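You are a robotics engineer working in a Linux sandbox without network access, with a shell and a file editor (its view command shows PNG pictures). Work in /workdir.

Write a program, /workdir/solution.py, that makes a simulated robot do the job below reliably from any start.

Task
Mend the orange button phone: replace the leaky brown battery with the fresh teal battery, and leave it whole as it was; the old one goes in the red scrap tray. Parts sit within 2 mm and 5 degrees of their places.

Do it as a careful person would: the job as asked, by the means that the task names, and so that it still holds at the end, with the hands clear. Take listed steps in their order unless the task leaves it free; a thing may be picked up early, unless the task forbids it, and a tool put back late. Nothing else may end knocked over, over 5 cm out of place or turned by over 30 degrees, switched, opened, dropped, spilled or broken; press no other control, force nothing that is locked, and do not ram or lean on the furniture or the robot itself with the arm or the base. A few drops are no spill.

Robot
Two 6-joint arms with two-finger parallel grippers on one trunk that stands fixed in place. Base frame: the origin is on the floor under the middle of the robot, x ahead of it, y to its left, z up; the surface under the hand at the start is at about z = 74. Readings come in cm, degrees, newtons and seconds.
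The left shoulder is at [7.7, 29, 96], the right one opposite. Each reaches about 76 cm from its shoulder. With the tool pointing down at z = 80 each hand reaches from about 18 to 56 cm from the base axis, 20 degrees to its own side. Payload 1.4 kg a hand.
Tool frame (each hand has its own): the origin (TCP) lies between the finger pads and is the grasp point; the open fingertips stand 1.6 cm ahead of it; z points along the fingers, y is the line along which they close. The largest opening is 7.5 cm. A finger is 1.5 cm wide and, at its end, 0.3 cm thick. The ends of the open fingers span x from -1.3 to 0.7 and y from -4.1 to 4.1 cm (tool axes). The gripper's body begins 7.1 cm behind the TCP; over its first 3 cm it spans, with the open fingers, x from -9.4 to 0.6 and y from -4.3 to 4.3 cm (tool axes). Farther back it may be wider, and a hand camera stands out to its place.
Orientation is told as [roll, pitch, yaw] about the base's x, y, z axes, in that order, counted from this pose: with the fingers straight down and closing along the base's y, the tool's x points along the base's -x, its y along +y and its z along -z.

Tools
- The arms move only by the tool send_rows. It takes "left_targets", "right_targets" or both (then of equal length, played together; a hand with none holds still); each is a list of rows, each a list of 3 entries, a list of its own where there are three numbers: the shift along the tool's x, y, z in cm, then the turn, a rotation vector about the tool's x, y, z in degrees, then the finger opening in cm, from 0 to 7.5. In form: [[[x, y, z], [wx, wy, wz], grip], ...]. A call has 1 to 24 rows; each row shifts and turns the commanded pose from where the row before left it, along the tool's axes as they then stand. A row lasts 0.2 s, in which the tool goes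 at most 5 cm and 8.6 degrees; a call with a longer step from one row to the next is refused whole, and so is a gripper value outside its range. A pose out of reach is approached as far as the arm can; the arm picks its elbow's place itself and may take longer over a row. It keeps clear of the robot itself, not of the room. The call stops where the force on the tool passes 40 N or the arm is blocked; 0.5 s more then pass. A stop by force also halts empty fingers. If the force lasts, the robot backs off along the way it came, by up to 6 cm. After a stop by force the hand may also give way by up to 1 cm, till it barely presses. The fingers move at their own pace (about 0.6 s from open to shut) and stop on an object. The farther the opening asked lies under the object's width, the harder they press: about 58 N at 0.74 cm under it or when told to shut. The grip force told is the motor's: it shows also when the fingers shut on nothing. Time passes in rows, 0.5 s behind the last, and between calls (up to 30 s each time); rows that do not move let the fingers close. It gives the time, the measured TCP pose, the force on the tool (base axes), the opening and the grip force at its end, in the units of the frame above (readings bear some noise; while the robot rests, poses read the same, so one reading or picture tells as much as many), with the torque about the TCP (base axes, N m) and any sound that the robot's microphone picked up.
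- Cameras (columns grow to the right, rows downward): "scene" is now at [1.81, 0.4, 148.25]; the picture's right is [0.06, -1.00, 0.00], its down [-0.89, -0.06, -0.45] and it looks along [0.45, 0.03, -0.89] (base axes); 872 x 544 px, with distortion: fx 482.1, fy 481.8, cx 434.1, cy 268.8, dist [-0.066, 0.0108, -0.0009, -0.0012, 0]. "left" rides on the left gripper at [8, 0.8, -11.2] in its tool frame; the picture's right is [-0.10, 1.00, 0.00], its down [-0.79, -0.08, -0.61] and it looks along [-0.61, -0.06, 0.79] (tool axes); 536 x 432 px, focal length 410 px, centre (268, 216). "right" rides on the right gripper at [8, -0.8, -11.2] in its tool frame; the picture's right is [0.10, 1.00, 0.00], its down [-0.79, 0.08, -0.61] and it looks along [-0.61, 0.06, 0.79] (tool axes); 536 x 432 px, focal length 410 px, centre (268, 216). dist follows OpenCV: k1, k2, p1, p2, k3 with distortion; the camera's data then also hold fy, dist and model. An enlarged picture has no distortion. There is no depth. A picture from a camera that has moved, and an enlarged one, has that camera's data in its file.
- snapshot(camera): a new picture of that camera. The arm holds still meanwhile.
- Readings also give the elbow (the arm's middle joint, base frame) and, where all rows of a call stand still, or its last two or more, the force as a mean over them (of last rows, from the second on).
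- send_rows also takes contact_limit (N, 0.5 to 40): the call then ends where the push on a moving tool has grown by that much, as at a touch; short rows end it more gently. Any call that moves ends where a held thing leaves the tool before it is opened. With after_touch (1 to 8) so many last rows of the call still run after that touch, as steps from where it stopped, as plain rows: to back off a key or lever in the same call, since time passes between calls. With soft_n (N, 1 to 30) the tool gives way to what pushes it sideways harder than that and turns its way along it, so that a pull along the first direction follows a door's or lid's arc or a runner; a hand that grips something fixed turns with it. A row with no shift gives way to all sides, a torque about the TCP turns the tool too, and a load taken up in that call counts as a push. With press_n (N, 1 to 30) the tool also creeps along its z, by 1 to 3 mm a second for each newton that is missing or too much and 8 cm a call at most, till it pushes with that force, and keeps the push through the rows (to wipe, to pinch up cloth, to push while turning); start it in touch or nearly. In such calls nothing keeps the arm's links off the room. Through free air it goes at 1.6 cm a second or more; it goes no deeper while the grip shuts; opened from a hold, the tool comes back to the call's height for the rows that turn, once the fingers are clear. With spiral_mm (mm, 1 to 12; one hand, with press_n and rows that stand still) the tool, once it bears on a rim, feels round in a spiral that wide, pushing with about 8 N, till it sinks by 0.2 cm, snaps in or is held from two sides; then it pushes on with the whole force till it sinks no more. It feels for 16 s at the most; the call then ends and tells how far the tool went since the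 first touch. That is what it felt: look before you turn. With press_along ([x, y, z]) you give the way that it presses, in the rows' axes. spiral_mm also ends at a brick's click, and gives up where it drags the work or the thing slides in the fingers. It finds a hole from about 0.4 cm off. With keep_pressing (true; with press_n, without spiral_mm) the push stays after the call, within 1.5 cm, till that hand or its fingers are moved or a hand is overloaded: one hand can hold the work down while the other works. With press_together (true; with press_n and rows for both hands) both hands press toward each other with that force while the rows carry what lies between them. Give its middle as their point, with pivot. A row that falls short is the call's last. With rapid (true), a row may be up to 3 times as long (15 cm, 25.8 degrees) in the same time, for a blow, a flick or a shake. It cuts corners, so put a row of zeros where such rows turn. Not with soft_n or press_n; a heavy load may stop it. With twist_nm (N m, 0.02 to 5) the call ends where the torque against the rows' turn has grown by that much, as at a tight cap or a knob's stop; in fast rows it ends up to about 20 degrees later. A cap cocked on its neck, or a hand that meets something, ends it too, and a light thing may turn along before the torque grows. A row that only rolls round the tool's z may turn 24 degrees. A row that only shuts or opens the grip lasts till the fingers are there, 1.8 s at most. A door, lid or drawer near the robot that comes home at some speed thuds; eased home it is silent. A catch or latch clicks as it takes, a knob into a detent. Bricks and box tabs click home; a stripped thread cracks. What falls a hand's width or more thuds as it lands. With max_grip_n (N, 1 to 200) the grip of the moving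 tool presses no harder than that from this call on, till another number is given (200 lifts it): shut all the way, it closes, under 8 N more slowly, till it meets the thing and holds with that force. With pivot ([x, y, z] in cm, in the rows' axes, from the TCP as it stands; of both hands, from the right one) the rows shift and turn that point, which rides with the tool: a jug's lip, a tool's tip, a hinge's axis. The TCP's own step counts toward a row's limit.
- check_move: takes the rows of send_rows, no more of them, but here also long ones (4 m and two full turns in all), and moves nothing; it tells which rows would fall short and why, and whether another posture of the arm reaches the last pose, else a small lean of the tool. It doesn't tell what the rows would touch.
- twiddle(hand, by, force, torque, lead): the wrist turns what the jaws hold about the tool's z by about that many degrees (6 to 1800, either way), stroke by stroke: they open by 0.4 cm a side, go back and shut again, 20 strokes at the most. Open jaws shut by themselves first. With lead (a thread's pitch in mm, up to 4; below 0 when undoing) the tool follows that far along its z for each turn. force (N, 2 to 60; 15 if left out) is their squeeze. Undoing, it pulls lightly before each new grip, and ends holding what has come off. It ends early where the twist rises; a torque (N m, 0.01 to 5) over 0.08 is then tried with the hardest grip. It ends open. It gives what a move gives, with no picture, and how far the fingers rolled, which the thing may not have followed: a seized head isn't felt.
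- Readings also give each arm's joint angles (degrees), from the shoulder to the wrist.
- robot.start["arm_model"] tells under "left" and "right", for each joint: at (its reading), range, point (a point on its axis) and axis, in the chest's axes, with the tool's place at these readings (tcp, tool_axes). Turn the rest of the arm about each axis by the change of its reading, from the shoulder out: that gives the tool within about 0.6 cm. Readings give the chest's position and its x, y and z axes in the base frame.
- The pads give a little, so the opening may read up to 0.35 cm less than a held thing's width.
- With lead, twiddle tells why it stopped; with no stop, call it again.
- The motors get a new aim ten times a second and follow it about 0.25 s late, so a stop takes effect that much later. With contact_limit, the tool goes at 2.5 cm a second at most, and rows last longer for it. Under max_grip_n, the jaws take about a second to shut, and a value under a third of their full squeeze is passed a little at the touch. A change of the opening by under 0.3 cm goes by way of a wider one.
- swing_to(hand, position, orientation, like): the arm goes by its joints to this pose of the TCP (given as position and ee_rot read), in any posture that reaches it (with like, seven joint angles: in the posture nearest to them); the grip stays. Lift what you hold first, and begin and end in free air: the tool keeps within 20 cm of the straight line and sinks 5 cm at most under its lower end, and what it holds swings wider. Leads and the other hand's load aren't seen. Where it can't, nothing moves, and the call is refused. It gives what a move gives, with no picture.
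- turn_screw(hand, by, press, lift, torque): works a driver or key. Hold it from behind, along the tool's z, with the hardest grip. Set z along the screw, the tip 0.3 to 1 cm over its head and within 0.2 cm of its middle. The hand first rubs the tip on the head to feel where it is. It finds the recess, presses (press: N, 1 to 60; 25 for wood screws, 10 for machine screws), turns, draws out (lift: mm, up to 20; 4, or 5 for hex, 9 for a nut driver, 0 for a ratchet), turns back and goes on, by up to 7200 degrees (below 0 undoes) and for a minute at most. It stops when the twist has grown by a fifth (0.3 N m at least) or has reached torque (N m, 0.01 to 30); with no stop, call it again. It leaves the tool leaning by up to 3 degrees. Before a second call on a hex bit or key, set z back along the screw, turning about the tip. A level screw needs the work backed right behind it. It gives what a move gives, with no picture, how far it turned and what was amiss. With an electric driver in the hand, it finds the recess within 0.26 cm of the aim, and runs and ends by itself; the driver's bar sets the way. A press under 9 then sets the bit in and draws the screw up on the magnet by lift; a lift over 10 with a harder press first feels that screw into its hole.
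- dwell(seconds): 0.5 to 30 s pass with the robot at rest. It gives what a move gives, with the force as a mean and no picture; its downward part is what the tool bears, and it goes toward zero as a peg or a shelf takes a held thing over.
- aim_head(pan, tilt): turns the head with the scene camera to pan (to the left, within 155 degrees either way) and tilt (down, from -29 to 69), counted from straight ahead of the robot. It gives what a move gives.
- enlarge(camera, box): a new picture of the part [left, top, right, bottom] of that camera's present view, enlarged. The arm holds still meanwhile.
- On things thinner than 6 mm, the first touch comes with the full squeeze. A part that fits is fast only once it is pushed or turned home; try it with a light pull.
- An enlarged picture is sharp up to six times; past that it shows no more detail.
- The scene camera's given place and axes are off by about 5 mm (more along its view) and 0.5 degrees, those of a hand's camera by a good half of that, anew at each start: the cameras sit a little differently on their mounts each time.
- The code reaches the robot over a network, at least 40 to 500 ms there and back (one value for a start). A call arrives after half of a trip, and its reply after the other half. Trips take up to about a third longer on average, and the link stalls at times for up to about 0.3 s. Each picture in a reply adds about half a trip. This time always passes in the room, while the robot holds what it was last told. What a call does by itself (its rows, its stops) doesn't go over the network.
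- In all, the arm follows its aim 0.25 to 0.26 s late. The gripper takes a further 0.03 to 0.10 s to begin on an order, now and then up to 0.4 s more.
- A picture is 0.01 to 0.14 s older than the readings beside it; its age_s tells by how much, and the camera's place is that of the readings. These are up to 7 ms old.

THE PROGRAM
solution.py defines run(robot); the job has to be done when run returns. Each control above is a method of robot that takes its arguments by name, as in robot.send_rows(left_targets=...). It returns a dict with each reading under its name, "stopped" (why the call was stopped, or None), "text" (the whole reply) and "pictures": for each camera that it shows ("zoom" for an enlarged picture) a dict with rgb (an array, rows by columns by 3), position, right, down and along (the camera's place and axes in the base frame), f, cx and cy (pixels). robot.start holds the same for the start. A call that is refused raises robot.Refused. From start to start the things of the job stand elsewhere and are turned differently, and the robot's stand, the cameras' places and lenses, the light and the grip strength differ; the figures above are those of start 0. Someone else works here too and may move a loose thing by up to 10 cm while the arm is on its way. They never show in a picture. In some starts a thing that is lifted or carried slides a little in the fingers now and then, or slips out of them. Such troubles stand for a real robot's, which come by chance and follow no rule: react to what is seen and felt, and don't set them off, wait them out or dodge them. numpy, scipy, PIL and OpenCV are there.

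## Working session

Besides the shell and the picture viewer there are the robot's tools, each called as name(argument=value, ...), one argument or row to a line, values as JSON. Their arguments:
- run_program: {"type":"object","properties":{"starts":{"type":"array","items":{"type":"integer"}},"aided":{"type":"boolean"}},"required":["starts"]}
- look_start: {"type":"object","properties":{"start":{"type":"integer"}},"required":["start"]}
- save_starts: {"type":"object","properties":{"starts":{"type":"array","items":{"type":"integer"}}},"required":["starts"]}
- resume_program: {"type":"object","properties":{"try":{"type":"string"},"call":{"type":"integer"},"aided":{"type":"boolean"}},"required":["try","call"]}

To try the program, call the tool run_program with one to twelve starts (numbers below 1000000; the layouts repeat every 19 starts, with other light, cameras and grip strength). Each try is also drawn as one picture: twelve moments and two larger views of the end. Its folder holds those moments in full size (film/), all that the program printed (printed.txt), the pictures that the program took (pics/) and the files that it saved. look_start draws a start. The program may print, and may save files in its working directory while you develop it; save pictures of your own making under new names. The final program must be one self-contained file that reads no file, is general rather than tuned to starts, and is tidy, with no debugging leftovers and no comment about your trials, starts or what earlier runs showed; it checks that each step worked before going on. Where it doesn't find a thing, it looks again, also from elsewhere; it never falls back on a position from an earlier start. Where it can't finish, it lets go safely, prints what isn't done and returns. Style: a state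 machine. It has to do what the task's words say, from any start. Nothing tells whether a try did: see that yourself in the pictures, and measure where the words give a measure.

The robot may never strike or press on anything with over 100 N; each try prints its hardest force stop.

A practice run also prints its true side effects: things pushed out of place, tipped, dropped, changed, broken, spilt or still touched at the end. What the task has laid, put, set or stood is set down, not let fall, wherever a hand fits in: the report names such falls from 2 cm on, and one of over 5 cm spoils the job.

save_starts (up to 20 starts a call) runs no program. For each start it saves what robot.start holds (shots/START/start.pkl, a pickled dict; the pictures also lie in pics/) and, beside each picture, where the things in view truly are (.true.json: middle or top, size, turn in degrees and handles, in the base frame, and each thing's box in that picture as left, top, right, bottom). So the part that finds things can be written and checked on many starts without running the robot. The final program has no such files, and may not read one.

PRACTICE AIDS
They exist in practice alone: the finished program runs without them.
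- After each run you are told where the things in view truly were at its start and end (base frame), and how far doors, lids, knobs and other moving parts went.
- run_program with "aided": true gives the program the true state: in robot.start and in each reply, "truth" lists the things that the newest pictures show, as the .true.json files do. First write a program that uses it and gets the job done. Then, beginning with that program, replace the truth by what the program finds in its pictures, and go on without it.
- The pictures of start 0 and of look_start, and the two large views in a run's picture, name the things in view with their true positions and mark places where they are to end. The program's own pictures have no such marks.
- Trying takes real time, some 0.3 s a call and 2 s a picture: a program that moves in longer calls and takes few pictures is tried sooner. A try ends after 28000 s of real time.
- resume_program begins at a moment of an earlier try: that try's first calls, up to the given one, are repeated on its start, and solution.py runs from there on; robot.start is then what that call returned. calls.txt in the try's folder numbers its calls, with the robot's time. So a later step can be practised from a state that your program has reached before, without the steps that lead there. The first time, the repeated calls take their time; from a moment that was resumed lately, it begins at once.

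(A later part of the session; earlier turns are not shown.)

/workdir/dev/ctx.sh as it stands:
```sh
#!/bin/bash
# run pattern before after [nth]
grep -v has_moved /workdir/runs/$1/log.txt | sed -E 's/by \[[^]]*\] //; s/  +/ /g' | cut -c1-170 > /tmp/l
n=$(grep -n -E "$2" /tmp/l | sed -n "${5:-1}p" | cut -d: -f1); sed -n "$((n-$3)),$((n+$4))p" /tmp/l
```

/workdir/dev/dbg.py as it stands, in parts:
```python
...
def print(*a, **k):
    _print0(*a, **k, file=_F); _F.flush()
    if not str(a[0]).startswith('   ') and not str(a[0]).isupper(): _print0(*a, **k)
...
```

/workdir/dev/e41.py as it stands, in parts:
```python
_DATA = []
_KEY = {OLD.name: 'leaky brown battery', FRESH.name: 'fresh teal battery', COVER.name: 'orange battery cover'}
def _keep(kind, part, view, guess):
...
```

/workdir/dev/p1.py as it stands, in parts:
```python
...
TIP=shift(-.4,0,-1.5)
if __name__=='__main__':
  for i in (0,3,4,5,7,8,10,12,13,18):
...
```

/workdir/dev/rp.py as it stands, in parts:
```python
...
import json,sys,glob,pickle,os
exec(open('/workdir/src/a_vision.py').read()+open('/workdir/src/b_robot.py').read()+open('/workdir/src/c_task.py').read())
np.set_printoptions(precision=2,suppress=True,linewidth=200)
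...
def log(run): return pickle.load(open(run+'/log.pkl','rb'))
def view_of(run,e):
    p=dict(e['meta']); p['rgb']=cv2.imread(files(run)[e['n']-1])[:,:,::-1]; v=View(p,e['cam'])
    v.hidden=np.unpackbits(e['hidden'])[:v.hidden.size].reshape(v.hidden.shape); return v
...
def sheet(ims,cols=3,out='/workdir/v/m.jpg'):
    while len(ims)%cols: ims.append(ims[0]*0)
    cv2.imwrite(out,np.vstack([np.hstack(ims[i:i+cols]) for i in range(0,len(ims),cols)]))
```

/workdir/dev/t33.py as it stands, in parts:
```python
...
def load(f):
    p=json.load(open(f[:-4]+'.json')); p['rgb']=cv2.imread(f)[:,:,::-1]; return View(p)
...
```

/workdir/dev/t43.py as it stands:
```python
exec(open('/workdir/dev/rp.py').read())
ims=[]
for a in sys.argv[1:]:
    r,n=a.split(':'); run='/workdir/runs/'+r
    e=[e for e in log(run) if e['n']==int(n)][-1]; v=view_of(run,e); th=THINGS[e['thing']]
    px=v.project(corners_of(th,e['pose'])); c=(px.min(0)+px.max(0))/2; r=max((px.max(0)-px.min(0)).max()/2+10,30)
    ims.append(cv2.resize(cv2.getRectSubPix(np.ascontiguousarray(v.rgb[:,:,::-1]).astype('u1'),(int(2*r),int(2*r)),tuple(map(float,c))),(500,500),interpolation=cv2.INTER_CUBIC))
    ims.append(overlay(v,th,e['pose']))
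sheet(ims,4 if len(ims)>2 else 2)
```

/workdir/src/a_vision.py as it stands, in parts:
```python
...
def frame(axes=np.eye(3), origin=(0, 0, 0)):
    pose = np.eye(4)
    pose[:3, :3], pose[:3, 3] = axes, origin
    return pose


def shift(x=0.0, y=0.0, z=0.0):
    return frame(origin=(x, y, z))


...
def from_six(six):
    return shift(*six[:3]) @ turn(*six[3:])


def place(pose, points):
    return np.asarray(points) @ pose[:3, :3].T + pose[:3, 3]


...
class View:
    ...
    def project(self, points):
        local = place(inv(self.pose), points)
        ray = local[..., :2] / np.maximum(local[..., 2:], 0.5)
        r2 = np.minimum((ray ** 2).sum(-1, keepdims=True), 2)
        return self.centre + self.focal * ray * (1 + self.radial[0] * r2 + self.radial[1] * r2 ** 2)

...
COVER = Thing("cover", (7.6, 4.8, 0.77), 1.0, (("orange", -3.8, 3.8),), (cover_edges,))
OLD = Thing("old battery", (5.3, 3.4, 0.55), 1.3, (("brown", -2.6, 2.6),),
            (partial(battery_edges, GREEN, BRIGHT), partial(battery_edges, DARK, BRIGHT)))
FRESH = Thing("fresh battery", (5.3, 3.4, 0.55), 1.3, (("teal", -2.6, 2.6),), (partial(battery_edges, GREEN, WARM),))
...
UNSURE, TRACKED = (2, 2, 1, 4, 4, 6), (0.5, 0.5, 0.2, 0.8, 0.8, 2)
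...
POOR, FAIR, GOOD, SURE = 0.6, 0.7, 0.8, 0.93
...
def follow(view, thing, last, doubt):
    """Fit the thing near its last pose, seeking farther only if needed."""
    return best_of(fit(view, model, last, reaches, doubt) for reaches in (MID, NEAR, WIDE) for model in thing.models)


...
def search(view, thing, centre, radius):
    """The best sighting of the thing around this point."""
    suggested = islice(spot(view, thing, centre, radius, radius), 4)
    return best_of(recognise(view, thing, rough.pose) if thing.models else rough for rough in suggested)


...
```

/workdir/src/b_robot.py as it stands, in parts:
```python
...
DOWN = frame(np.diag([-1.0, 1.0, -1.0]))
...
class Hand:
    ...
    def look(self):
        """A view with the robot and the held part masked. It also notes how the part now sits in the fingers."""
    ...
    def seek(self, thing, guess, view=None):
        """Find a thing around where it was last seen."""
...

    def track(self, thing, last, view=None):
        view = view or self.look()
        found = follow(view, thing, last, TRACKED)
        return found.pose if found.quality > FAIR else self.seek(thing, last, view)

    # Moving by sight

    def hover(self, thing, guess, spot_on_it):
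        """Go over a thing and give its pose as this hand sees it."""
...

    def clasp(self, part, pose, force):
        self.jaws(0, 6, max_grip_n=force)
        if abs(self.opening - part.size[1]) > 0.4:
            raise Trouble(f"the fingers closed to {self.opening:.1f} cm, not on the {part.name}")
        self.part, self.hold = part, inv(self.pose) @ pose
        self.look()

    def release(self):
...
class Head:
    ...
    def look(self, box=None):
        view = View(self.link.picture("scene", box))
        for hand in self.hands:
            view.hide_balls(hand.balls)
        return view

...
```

View /workdir/v/a.jpg

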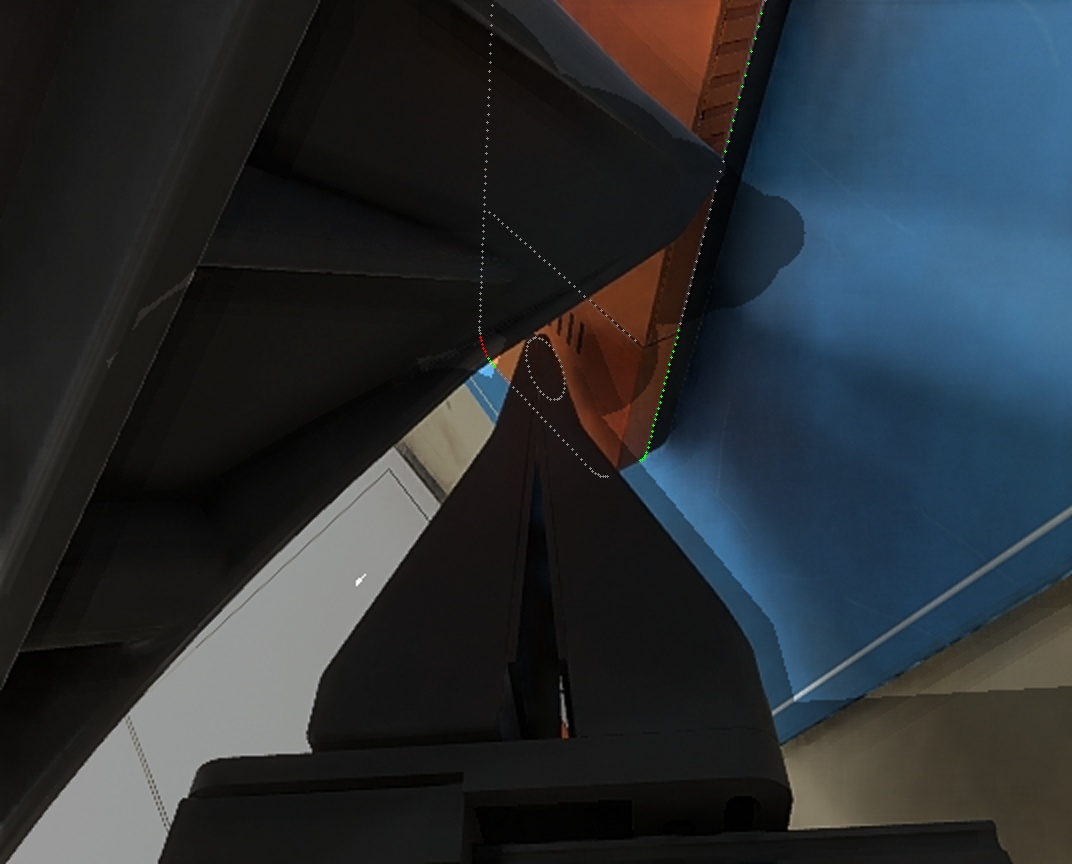

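View /workdir/v/m.jpg

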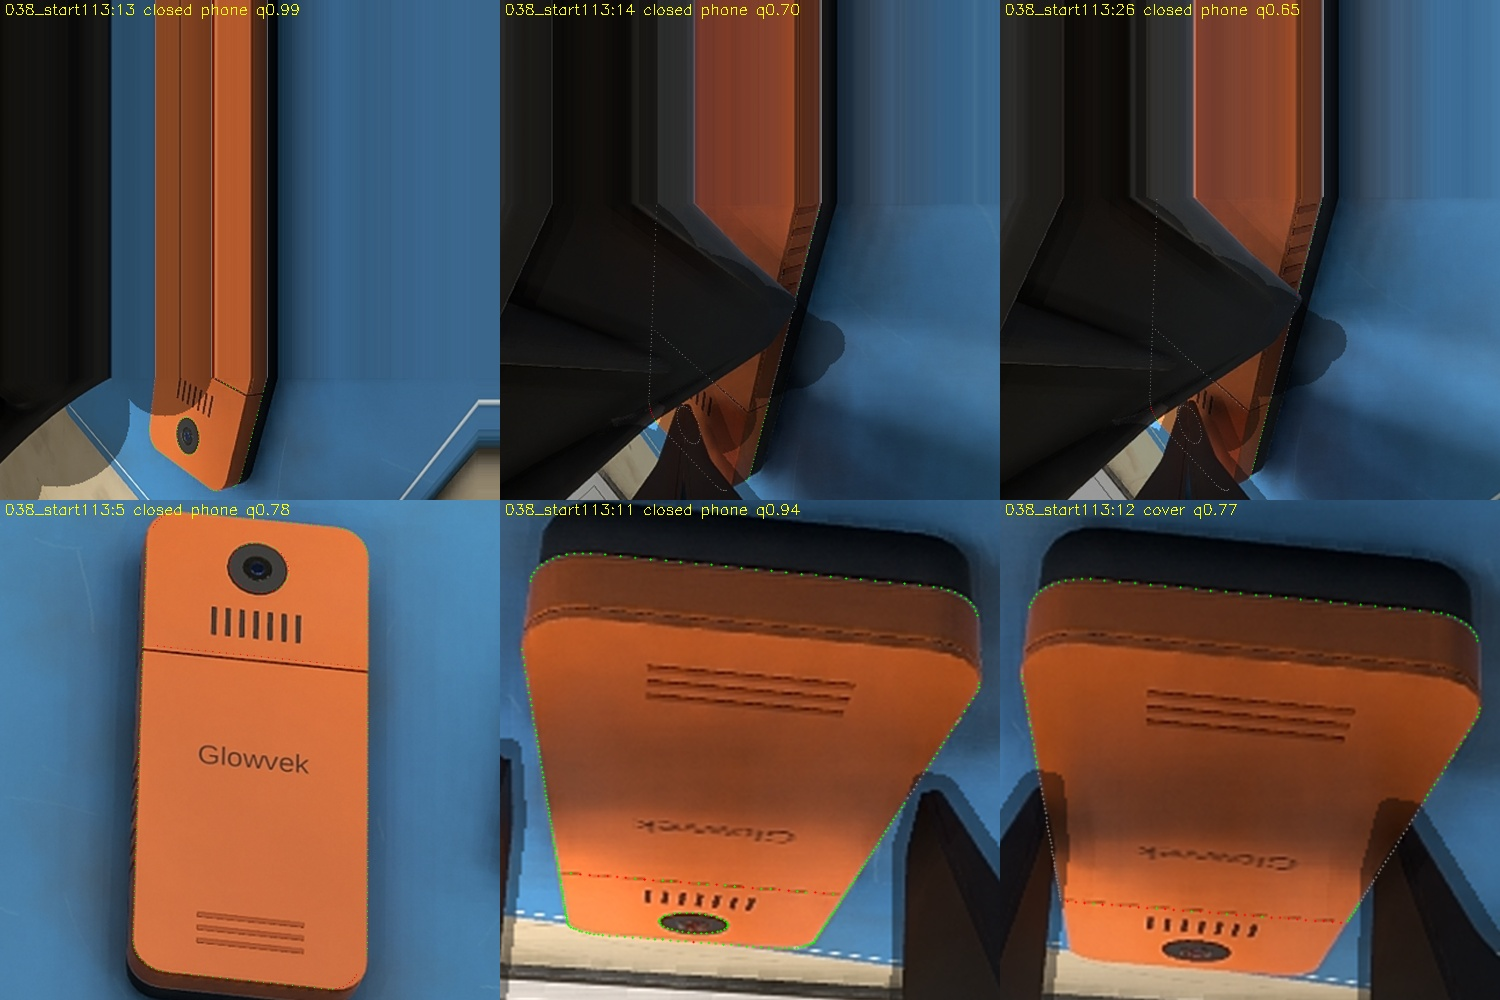

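```bash
cd /workdir; dev/ctx.sh 038_start120 trouble 22 6; echo; grep -v has_moved runs/038_start122/log.txt | sed -E 's/by \[[^]]*\] //; s/  +/ /g' | cut -c1-170 | tail -12
```

```text
 #19 recognise closed phone q0.46 [ 69.63 -30. 75.4 -11.65 -2.44 -16.34] find<locate<survey
 #17 spot open phone [(0.72, array([ 40.75, -11.75, 20. ])), (0.45, array([23.5 , -4.75, 5. ]))]
 #20 recognise open phone q0.98 [ 41.35 -12.23 75.47 0.28 -0.25 20.14] find<locate<survey
 #20 share orange 0.87
FIND_PART
 #21 spot old battery [(0.74, array([ 39.75, -12.75, 20. ])), (0.69, array([48.25, 28.25, 15. ])), (0.62, array([58.25, 40.25, 0. ])), (0.61, array([ 53.5, 30. , -90. ]))
 #22 recognise old battery q0.98 [ 39.91 -12.67 75.34 0.35 0.4 20.54] find<locate<find_part
 #22 share brown 0.83
TAKE_PART
 R t117 move<go<hover n13 -> [39.83, -12.65, 82.09] [0.5, 0.3, 20.1] F [-3.5, -2.2, 0.0] w 5.87 
 #23 follow old battery q1.00 [ 39.12 -11.71 75.77 0.65 0.4 19.74] seek<hover<take_part
 R t120 move<nudge<align n8 -> [39.38, -11.56, 78.35] [0.4, 0.1, 20.5] F [0.4, 0.1, 1.1] w 4.08 
 #24 follow old battery q1.00 [ 39.2 -11.68 75.78 0.7 0.26 19.73] track<align<straddle
 ERR [ 0.1 0.09 0.17 -0.34 -0.03 0.77] align<straddle<take_part
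 R t122 move<nudge<align n4 -> [39.25, -11.67, 77.1] [1.0, 0.2, 20.1] F [0.1, 0.3, 1.9] w 4.07 
 #25 follow old battery q1.00 [ 39.3 -11.89 75.77 0.74 0.13 19.49] track<align<straddle
 ERR [-0.07 0.24 0.02 0.25 0.2 0.61] align<straddle<take_part
 R t123 relax<straddle<take_part n1 -> [39.25, -11.65, 77.13] [0.9, 0.1, 19.9] F [-0.1, 0.6, 0.9] w 4.06 
 R t126 jaws<clasp<take_part n6 -> [39.22, -11.57, 77.14] [0.7, 0.1, 20.0] F [-1.0, -0.4, 1.1] w 3.32 
 TRUE orange button phone [40.6, -11.3, 75.3] 21.0 0 [74.6, 76.1]
 TRUE leaky brown battery [39.2, -11.8, 75.6] 21.0 0 [75.3, 75.9]
 #26 follow old battery q0.54 [ 39.31 -11.89 75.78 0.72 -0.05 19.56] look<clasp<take_part
 trouble: the old battery is not seen properly in the fingers
RECOVER
 R t129 move<lower<set_down n2 -> [39.28, -11.69, 77.06] [0.9, 0.2, 19.8] F [-2.6, -2.3, 4.1] w 3.32 
 TRUE leaky brown battery [39.2, -11.8, 75.6] 21.0 0 [75.3, 75.8]
 R t130 move<lower<set_down n2 -> [39.28, -11.67, 77.06] [0.9, 0.1, 19.8] F [-0.2, -0.7, 5.0] w 3.32 
 R t131 move<lower<set_down n2 -> [39.28, -11.66, 77.01] [0.9, 0.2, 19.8] F [-1.4, 0.0, 7.3] w 3.32 
 R t133 move<lower<set_down n4 -> [39.28, -11.61, 77.11] [0.9, 0.2, 19.9] F [-0.5, -0.6, 0.8] w 3.32 

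 ERR [ 0.06 -0.06 -0.02 -0.05 0.21 0.33] align<straddle<take_part
 R t157 relax<straddle<take_part n1 -> [29.99, -29.87, 76.84] [-0.1, -2.0, -31.7] F [0.2, 0.6, 0.1] w 4.14 
 R t160 jaws<clasp<take_part n6 -> [29.98, -29.82, 76.84] [-0.2, -1.9, -31.7] F [0.8, -0.6, 0.3] w 3.36 
 TRUE fresh teal battery [29.7, -29.6, 75.6] -35.0 0 [75.3, 75.9]
 #42 follow fresh battery q0.93 [ 29.81 -29.71 75.62 -0.87 -1.64 -32.13] look<clasp<take_part
 R t163 move<go<carry n5 -> [30.09, -29.84, 79.29] [-0.2, -2.0, -31.7] F [-2.4, -0.7, -0.3] w 3.27 
 TRUE fresh teal battery [29.8, -29.6, 77.5] -34.0 1 [77.2, 77.9]
 #43 follow fresh battery q0.87 [ 29.82 -29.67 77.84 -0.77 -0.86 -31.99] look<carry<carry
 R t165 move<go<carry n8 -> [28.89, -21.01, 79.3] [0.5, -1.6, -30.7] F [0.9, -0.4, -1.0] w 2.13 stopped in row 8 (right hand): the held thing left the tool; 
 TRUE fresh teal battery [29.9, -23.0, 74.9] -31.0 0 [74.6, 75.1]
 T the fresh battery left the fingers
pictures 43
```

```bash
cd /workdir; python3 dev/t43.py 038_start120:25 038_start120:26; dev/ctx.sh 038_start120 trouble 0 60 | tail -45
```

```text
 #30 recognise closed phone q0.47 [ 69.67 -30.01 75.35 -11.67 -2.36 -16.35] find<locate<survey
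 #28 spot open phone [(0.72, array([ 40.75, -11.75, 20. ]))]
 #31 recognise open phone q0.99 [ 41.31 -12. 75.48 0.21 -0.17 20.67] find<locate<survey
 #31 share orange 0.87
FIND_PART
 #32 spot old battery [(0.76, array([ 39.75, -12.5 , 20. ])), (0.72, array([48.25, 28.25, 15. ])), (0.6, array([67., 31., 25.])), (0.6, array([ 28.75, 18.5 , -80. ]))]
 #33 recognise old battery q0.98 [ 39.85 -12.47 75.33 0.3 0.25 20.55] find<locate<find_part
 #33 share brown 0.83
TAKE_PART
 R t161 move<go<hover n13 -> [39.59, -12.59, 82.29] [0.1, -0.2, 20.4] F [1.9, 0.8, 0.5] w 5.82 
 #34 follow old battery q1.00 [ 39.19 -11.51 75.79 0.73 0.11 19.82] seek<hover<take_part
 R t165 move<nudge<align n9 -> [39.47, -11.41, 78.13] [0.8, 0.3, 20.4] F [-2.6, -1.8, 0.6] w 4.29 
 #35 follow old battery q0.99 [ 39.19 -11.6 75.76 0.74 0.1 19.66] track<align<straddle
 ERR [ 0.23 0.11 -0.03 0.06 0.34 0.74] align<straddle<take_part
 R t167 move<nudge<align n4 -> [39.33, -11.4, 77.07] [0.6, -0.3, 19.7] F [-3.0, -1.0, 0.0] w 4.29 
 #36 follow old battery q0.99 [ 39.18 -11.58 75.75 0.71 0.11 19.78] track<align<straddle
 ERR [ 0.1 0.14 0.02 -0.11 -0.29 -0.08] align<straddle<take_part
 R t169 relax<straddle<take_part n1 -> [39.32, -11.44, 77.16] [0.7, -0.1, 19.5] F [-0.3, -0.1, -0.5] w 4.12 
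 R t171 jaws<clasp<take_part n6 -> [39.42, -11.32, 77.22] [0.6, -0.3, 19.6] F [-0.9, -0.5, 1.2] w 3.3 
 TRUE orange button phone [40.6, -11.1, 75.3] 20.0 0 [74.6, 76.1]
 TRUE leaky brown battery [39.2, -11.6, 75.6] 21.0 0 [75.3, 75.9]
 #37 follow old battery q1.00 [ 39.19 -11.4 75.76 0.8 -0. 19.65] look<clasp<take_part
 R t174 move<go<carry n6 -> [39.32, -11.43, 79.97] [0.8, -0.2, 19.6] F [-0.2, 0.3, -0.6] w 3.3 
 TRUE orange button phone [40.4, -11.2, 75.3] 21.0 0 [74.6, 76.1]
 TRUE leaky brown battery [39.1, -11.7, 78.3] 21.0 0 [78.0, 78.5]
 TRUE leaky brown battery [39.1, -11.7, 78.3] 21.0 0 [78.0, 78.6]
 #38 follow old battery q0.93 [ 39.08 -11.5 78.52 1.01 0.12 19.73] look<carry<carry
 R t177 move<go<carry n9 -> [37.3, 0.94, 80.24] [0.0, -0.3, 20.6] F [-1.8, -1.6, -0.3] w 3.3 
 TRUE leaky brown battery [37.2, 0.6, 78.5] 22.0 1 [78.2, 78.8]
 #39 follow old battery q0.99 [37.09 0.85 78.75 0.31 -0.27 20.69] look<carry<carry
 R t179 jaws<run n3 -> [37.3, 0.98, 80.24] [-0.1, -0.4, 20.7] F [-1.4, -0.9, 0.3] w 4.02 
 TRUE leaky brown battery [37.2, 0.6, 74.3] 22.0 0 [74.0, 74.5]
 R t180 jaws<run n2 -> [37.3, 0.99, 80.23] [-0.1, -0.4, 20.8] F [-0.5, -0.8, 0.2] w 5.92 
 R t182 move<go<rise n4 -> [37.33, 0.95, 83.12] [-0.3, 0.1, 20.8] F [2.4, 2.4, -1.2] w 5.92 
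 R t185 move<go<park n12 -> [23.67, -34.17, 96.8] [0.1, 0.2, -20.2] F [1.4, -0.6, -0.5] w 5.92 
 R t192 move<go<run n17 -> [37.65, 0.83, 82.38] [0.3, 0.0, 21.6] F [-2.8, -2.7, -0.5] w 5.92 
 R t193 move<go<run n2 -> [37.57, 0.89, 79.39] [0.0, -0.1, 21.9] F [2.4, 2.9, 0.7] w 5.92 
 R t195 move<go<rise n4 -> [37.46, 0.84, 82.02] [-0.2, 0.4, 22.3] F [-2.6, -2.4, -2.1] w 5.92 
 R t198 move<go<park n12 -> [23.97, -33.82, 97.22] [0.1, -0.1, -20.3] F [-1.2, 1.5, -2.6] w 5.92 
FIND_PART
 #45 spot fresh battery [(0.85, array([ 49.75, -22. , 0. ]))]
 #46 recognise fresh battery q0.95 [ 50.13 -22.24 75. 0.32 -0.28 8.22] find<locate<find_part
 #46 share teal 0.85
TAKE_PART
 R t205 move<go<hover n13 -> [39.6, -12.52, 82.35] [0.6, -11.9, 20.5] F [-3.3, -1.2, 0.4] w 5.92 
```

View /workdir/v/m.jpg

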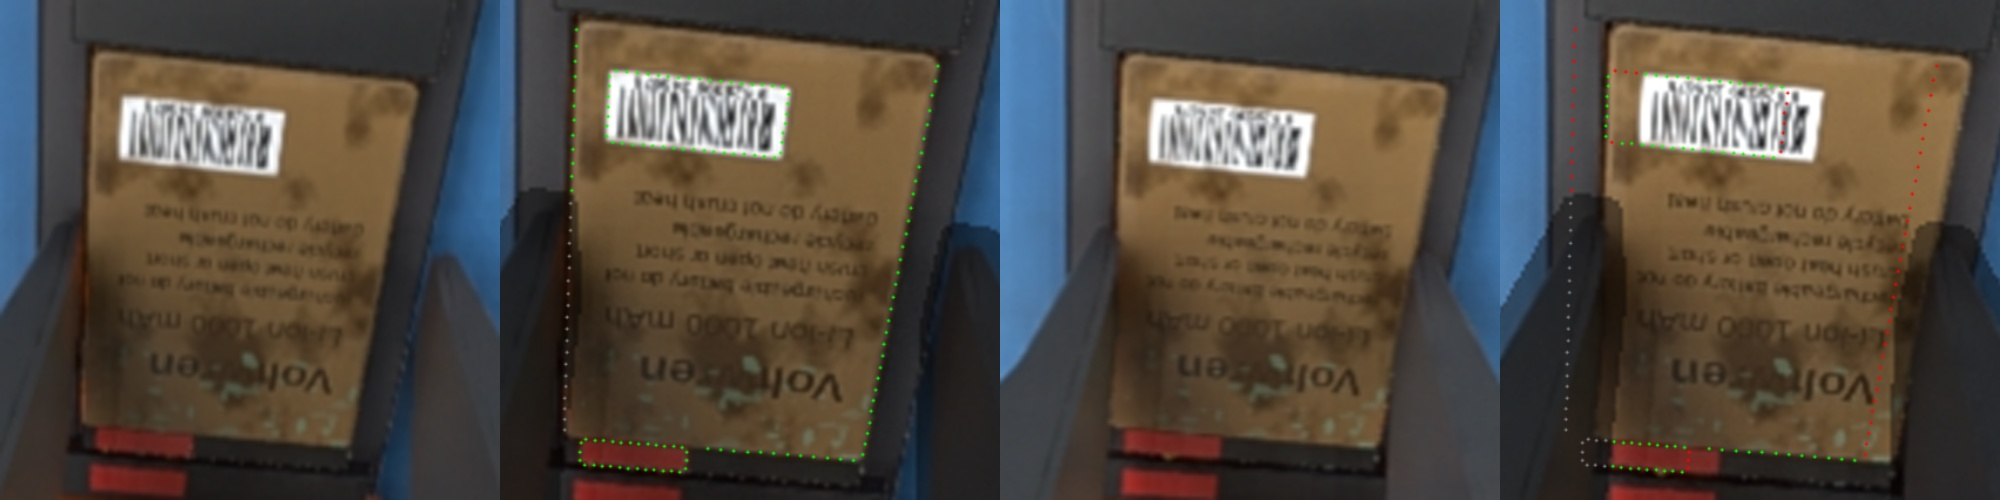

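```bash
cd /workdir; cat > dev/t51.py <<'E'
exec(open('/workdir/dev/rp.py').read())
import re
out={}
for run in sorted(glob.glob('/workdir/runs/03[3-8]*')):
    last=None
    for l in open(run+'/log.txt'):
        m=re.search(r'-> \[(.*?)\] \[(.*?)\]',l)
        if m: last=frame(Rotation.from_euler('xyz',eval(m[2]),degrees=True).as_matrix(),eval(m[1]))@DOWN
        m=re.search(r'follow (old battery|fresh battery|cover) q(\S+) \[(.*?)\] look<(\w+)',l)
        if m and float(m[2])>.85:
            h=inv(last)@from_six(np.array(m[3].split(),float)); out.setdefault((m[1],m[4]),[]).append(h[1,3])
for k,v in sorted(out.items()): print(k,len(v),np.percentile(v,[0,5,50,95,100]))
E
python3 dev/t51.py
```

```text
('cover', 'carry') 122 [-0.02 -0.01  0.    0.01  0.03]
('cover', 'clasp') 32 [-0.02 -0.01 -0.    0.01  0.02]
('cover', 'put_aside') 33 [-0.01 -0.01 -0.    0.01  0.01]
('cover', 'track') 51 [-0.02 -0.02 -0.    0.01  0.03]
('fresh battery', 'carry') 58 [-0.03 -0.02 -0.    0.01  0.01]
('fresh battery', 'clasp') 30 [-0.02 -0.02 -0.    0.01  0.01]
('fresh battery', 'track') 119 [-0.03 -0.02 -0.    0.01  0.02]
('old battery', 'carry') 58 [-0.03 -0.02 -0.    0.01  0.02]
('old battery', 'clasp') 31 [-0.02 -0.02 -0.    0.01  0.01]
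('old battery', 'scrap_old') 18 [-0.03 -0.02 -0.    0.01  0.01]
```

```bash
cd /workdir; cp -r src v/src_bak4; python3 - <<'E'
import sys; sys.path.insert(0,'dev'); from ed import Ed
with Ed('src/b_robot.py') as e:
    e.rep("""        self.part, self.hold = part, inv(self.pose) @ pose
        self.look()
""","""        seen = inv(self.pose) @ pose
        self.part, self.hold = part, shift(y=-seen[1, 3]) @ seen
        self.look()
""")
    e.rep("""    def clasp(self, part, pose, force):
""","""    def clasp(self, part, pose, force):
        \"\"\"Close on the part, which centres it between the fingers.\"\"\"
""")
    e.rep("""    def track(self, thing, last, view=None):
        view = view or self.look()
        found = follow(view, thing, last, TRACKED)
        return found.pose if found.quality > FAIR else self.seek(thing, last, view)
""","""    def track(self, thing, last, view=None):
        \"\"\"The thing's pose now. While the other hand grips the phone it may hide it, but also keeps it in place.\"\"\"
        view = view or self.look()
        found = follow(view, thing, last, TRACKED)
        if found.quality > FAIR:
            return found.pose
        return last if self.other.part else self.seek(thing, last, view)
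""")
E
cat > dev/t52.py <<'E'
exec(open('/workdir/dev/rp.py').read())
KEY={OLD.name:'leaky brown battery',FRESH.name:'fresh teal battery',COVER.name:'orange battery cover'}
def bench(pat='038_start1*'):
    for run in sorted(glob.glob('/workdir/runs/'+pat)):
        if os.path.exists(run+'/data.pkl'):
            for e in pickle.load(open(run+'/data.pkl','rb')): yield run,e
def crop(v,c,r=7,size=300):
    px=v.project(np.array([c+np.array(d)*r for d in ((1,0,0),(-1,0,0),(0,1,0),(0,-1,0))])); m=v.project(np.array(c)); h=int(min(max((px.max(0)-px.min(0)).max(),40),600))
    return cv2.resize(cv2.getRectSubPix(np.ascontiguousarray(v.rgb[:,:,::-1]).astype('u1'),(h,h),tuple(map(float,m))),(size,size),interpolation=cv2.INTER_CUBIC)
if __name__=='__main__':
    ims=[]
    for run,e in bench():
        if e['thing']!=sys.argv[1] or e['kind']=='head': continue
        t=e['truth'][KEY[e['thing']]]; v=view_of(run,e); im=crop(v,np.array(t[0]),5.5,240)
        cv2.putText(im,'%s %s t%d z%.1f'%(run[-3:],e['kind'],t[2],t[0][2]),(4,14),0,.5,(0,255,255),1); ims.append(im)
    sheet(ims,8)
E
python3 dev/t52.py "old battery"; cp v/m.jpg v/a.jpg;  python3 dev/t52.py "fresh battery"; cp v/m.jpg v/b.jpg; python3 dev/t52.py cover
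```

```text
(no output)
```

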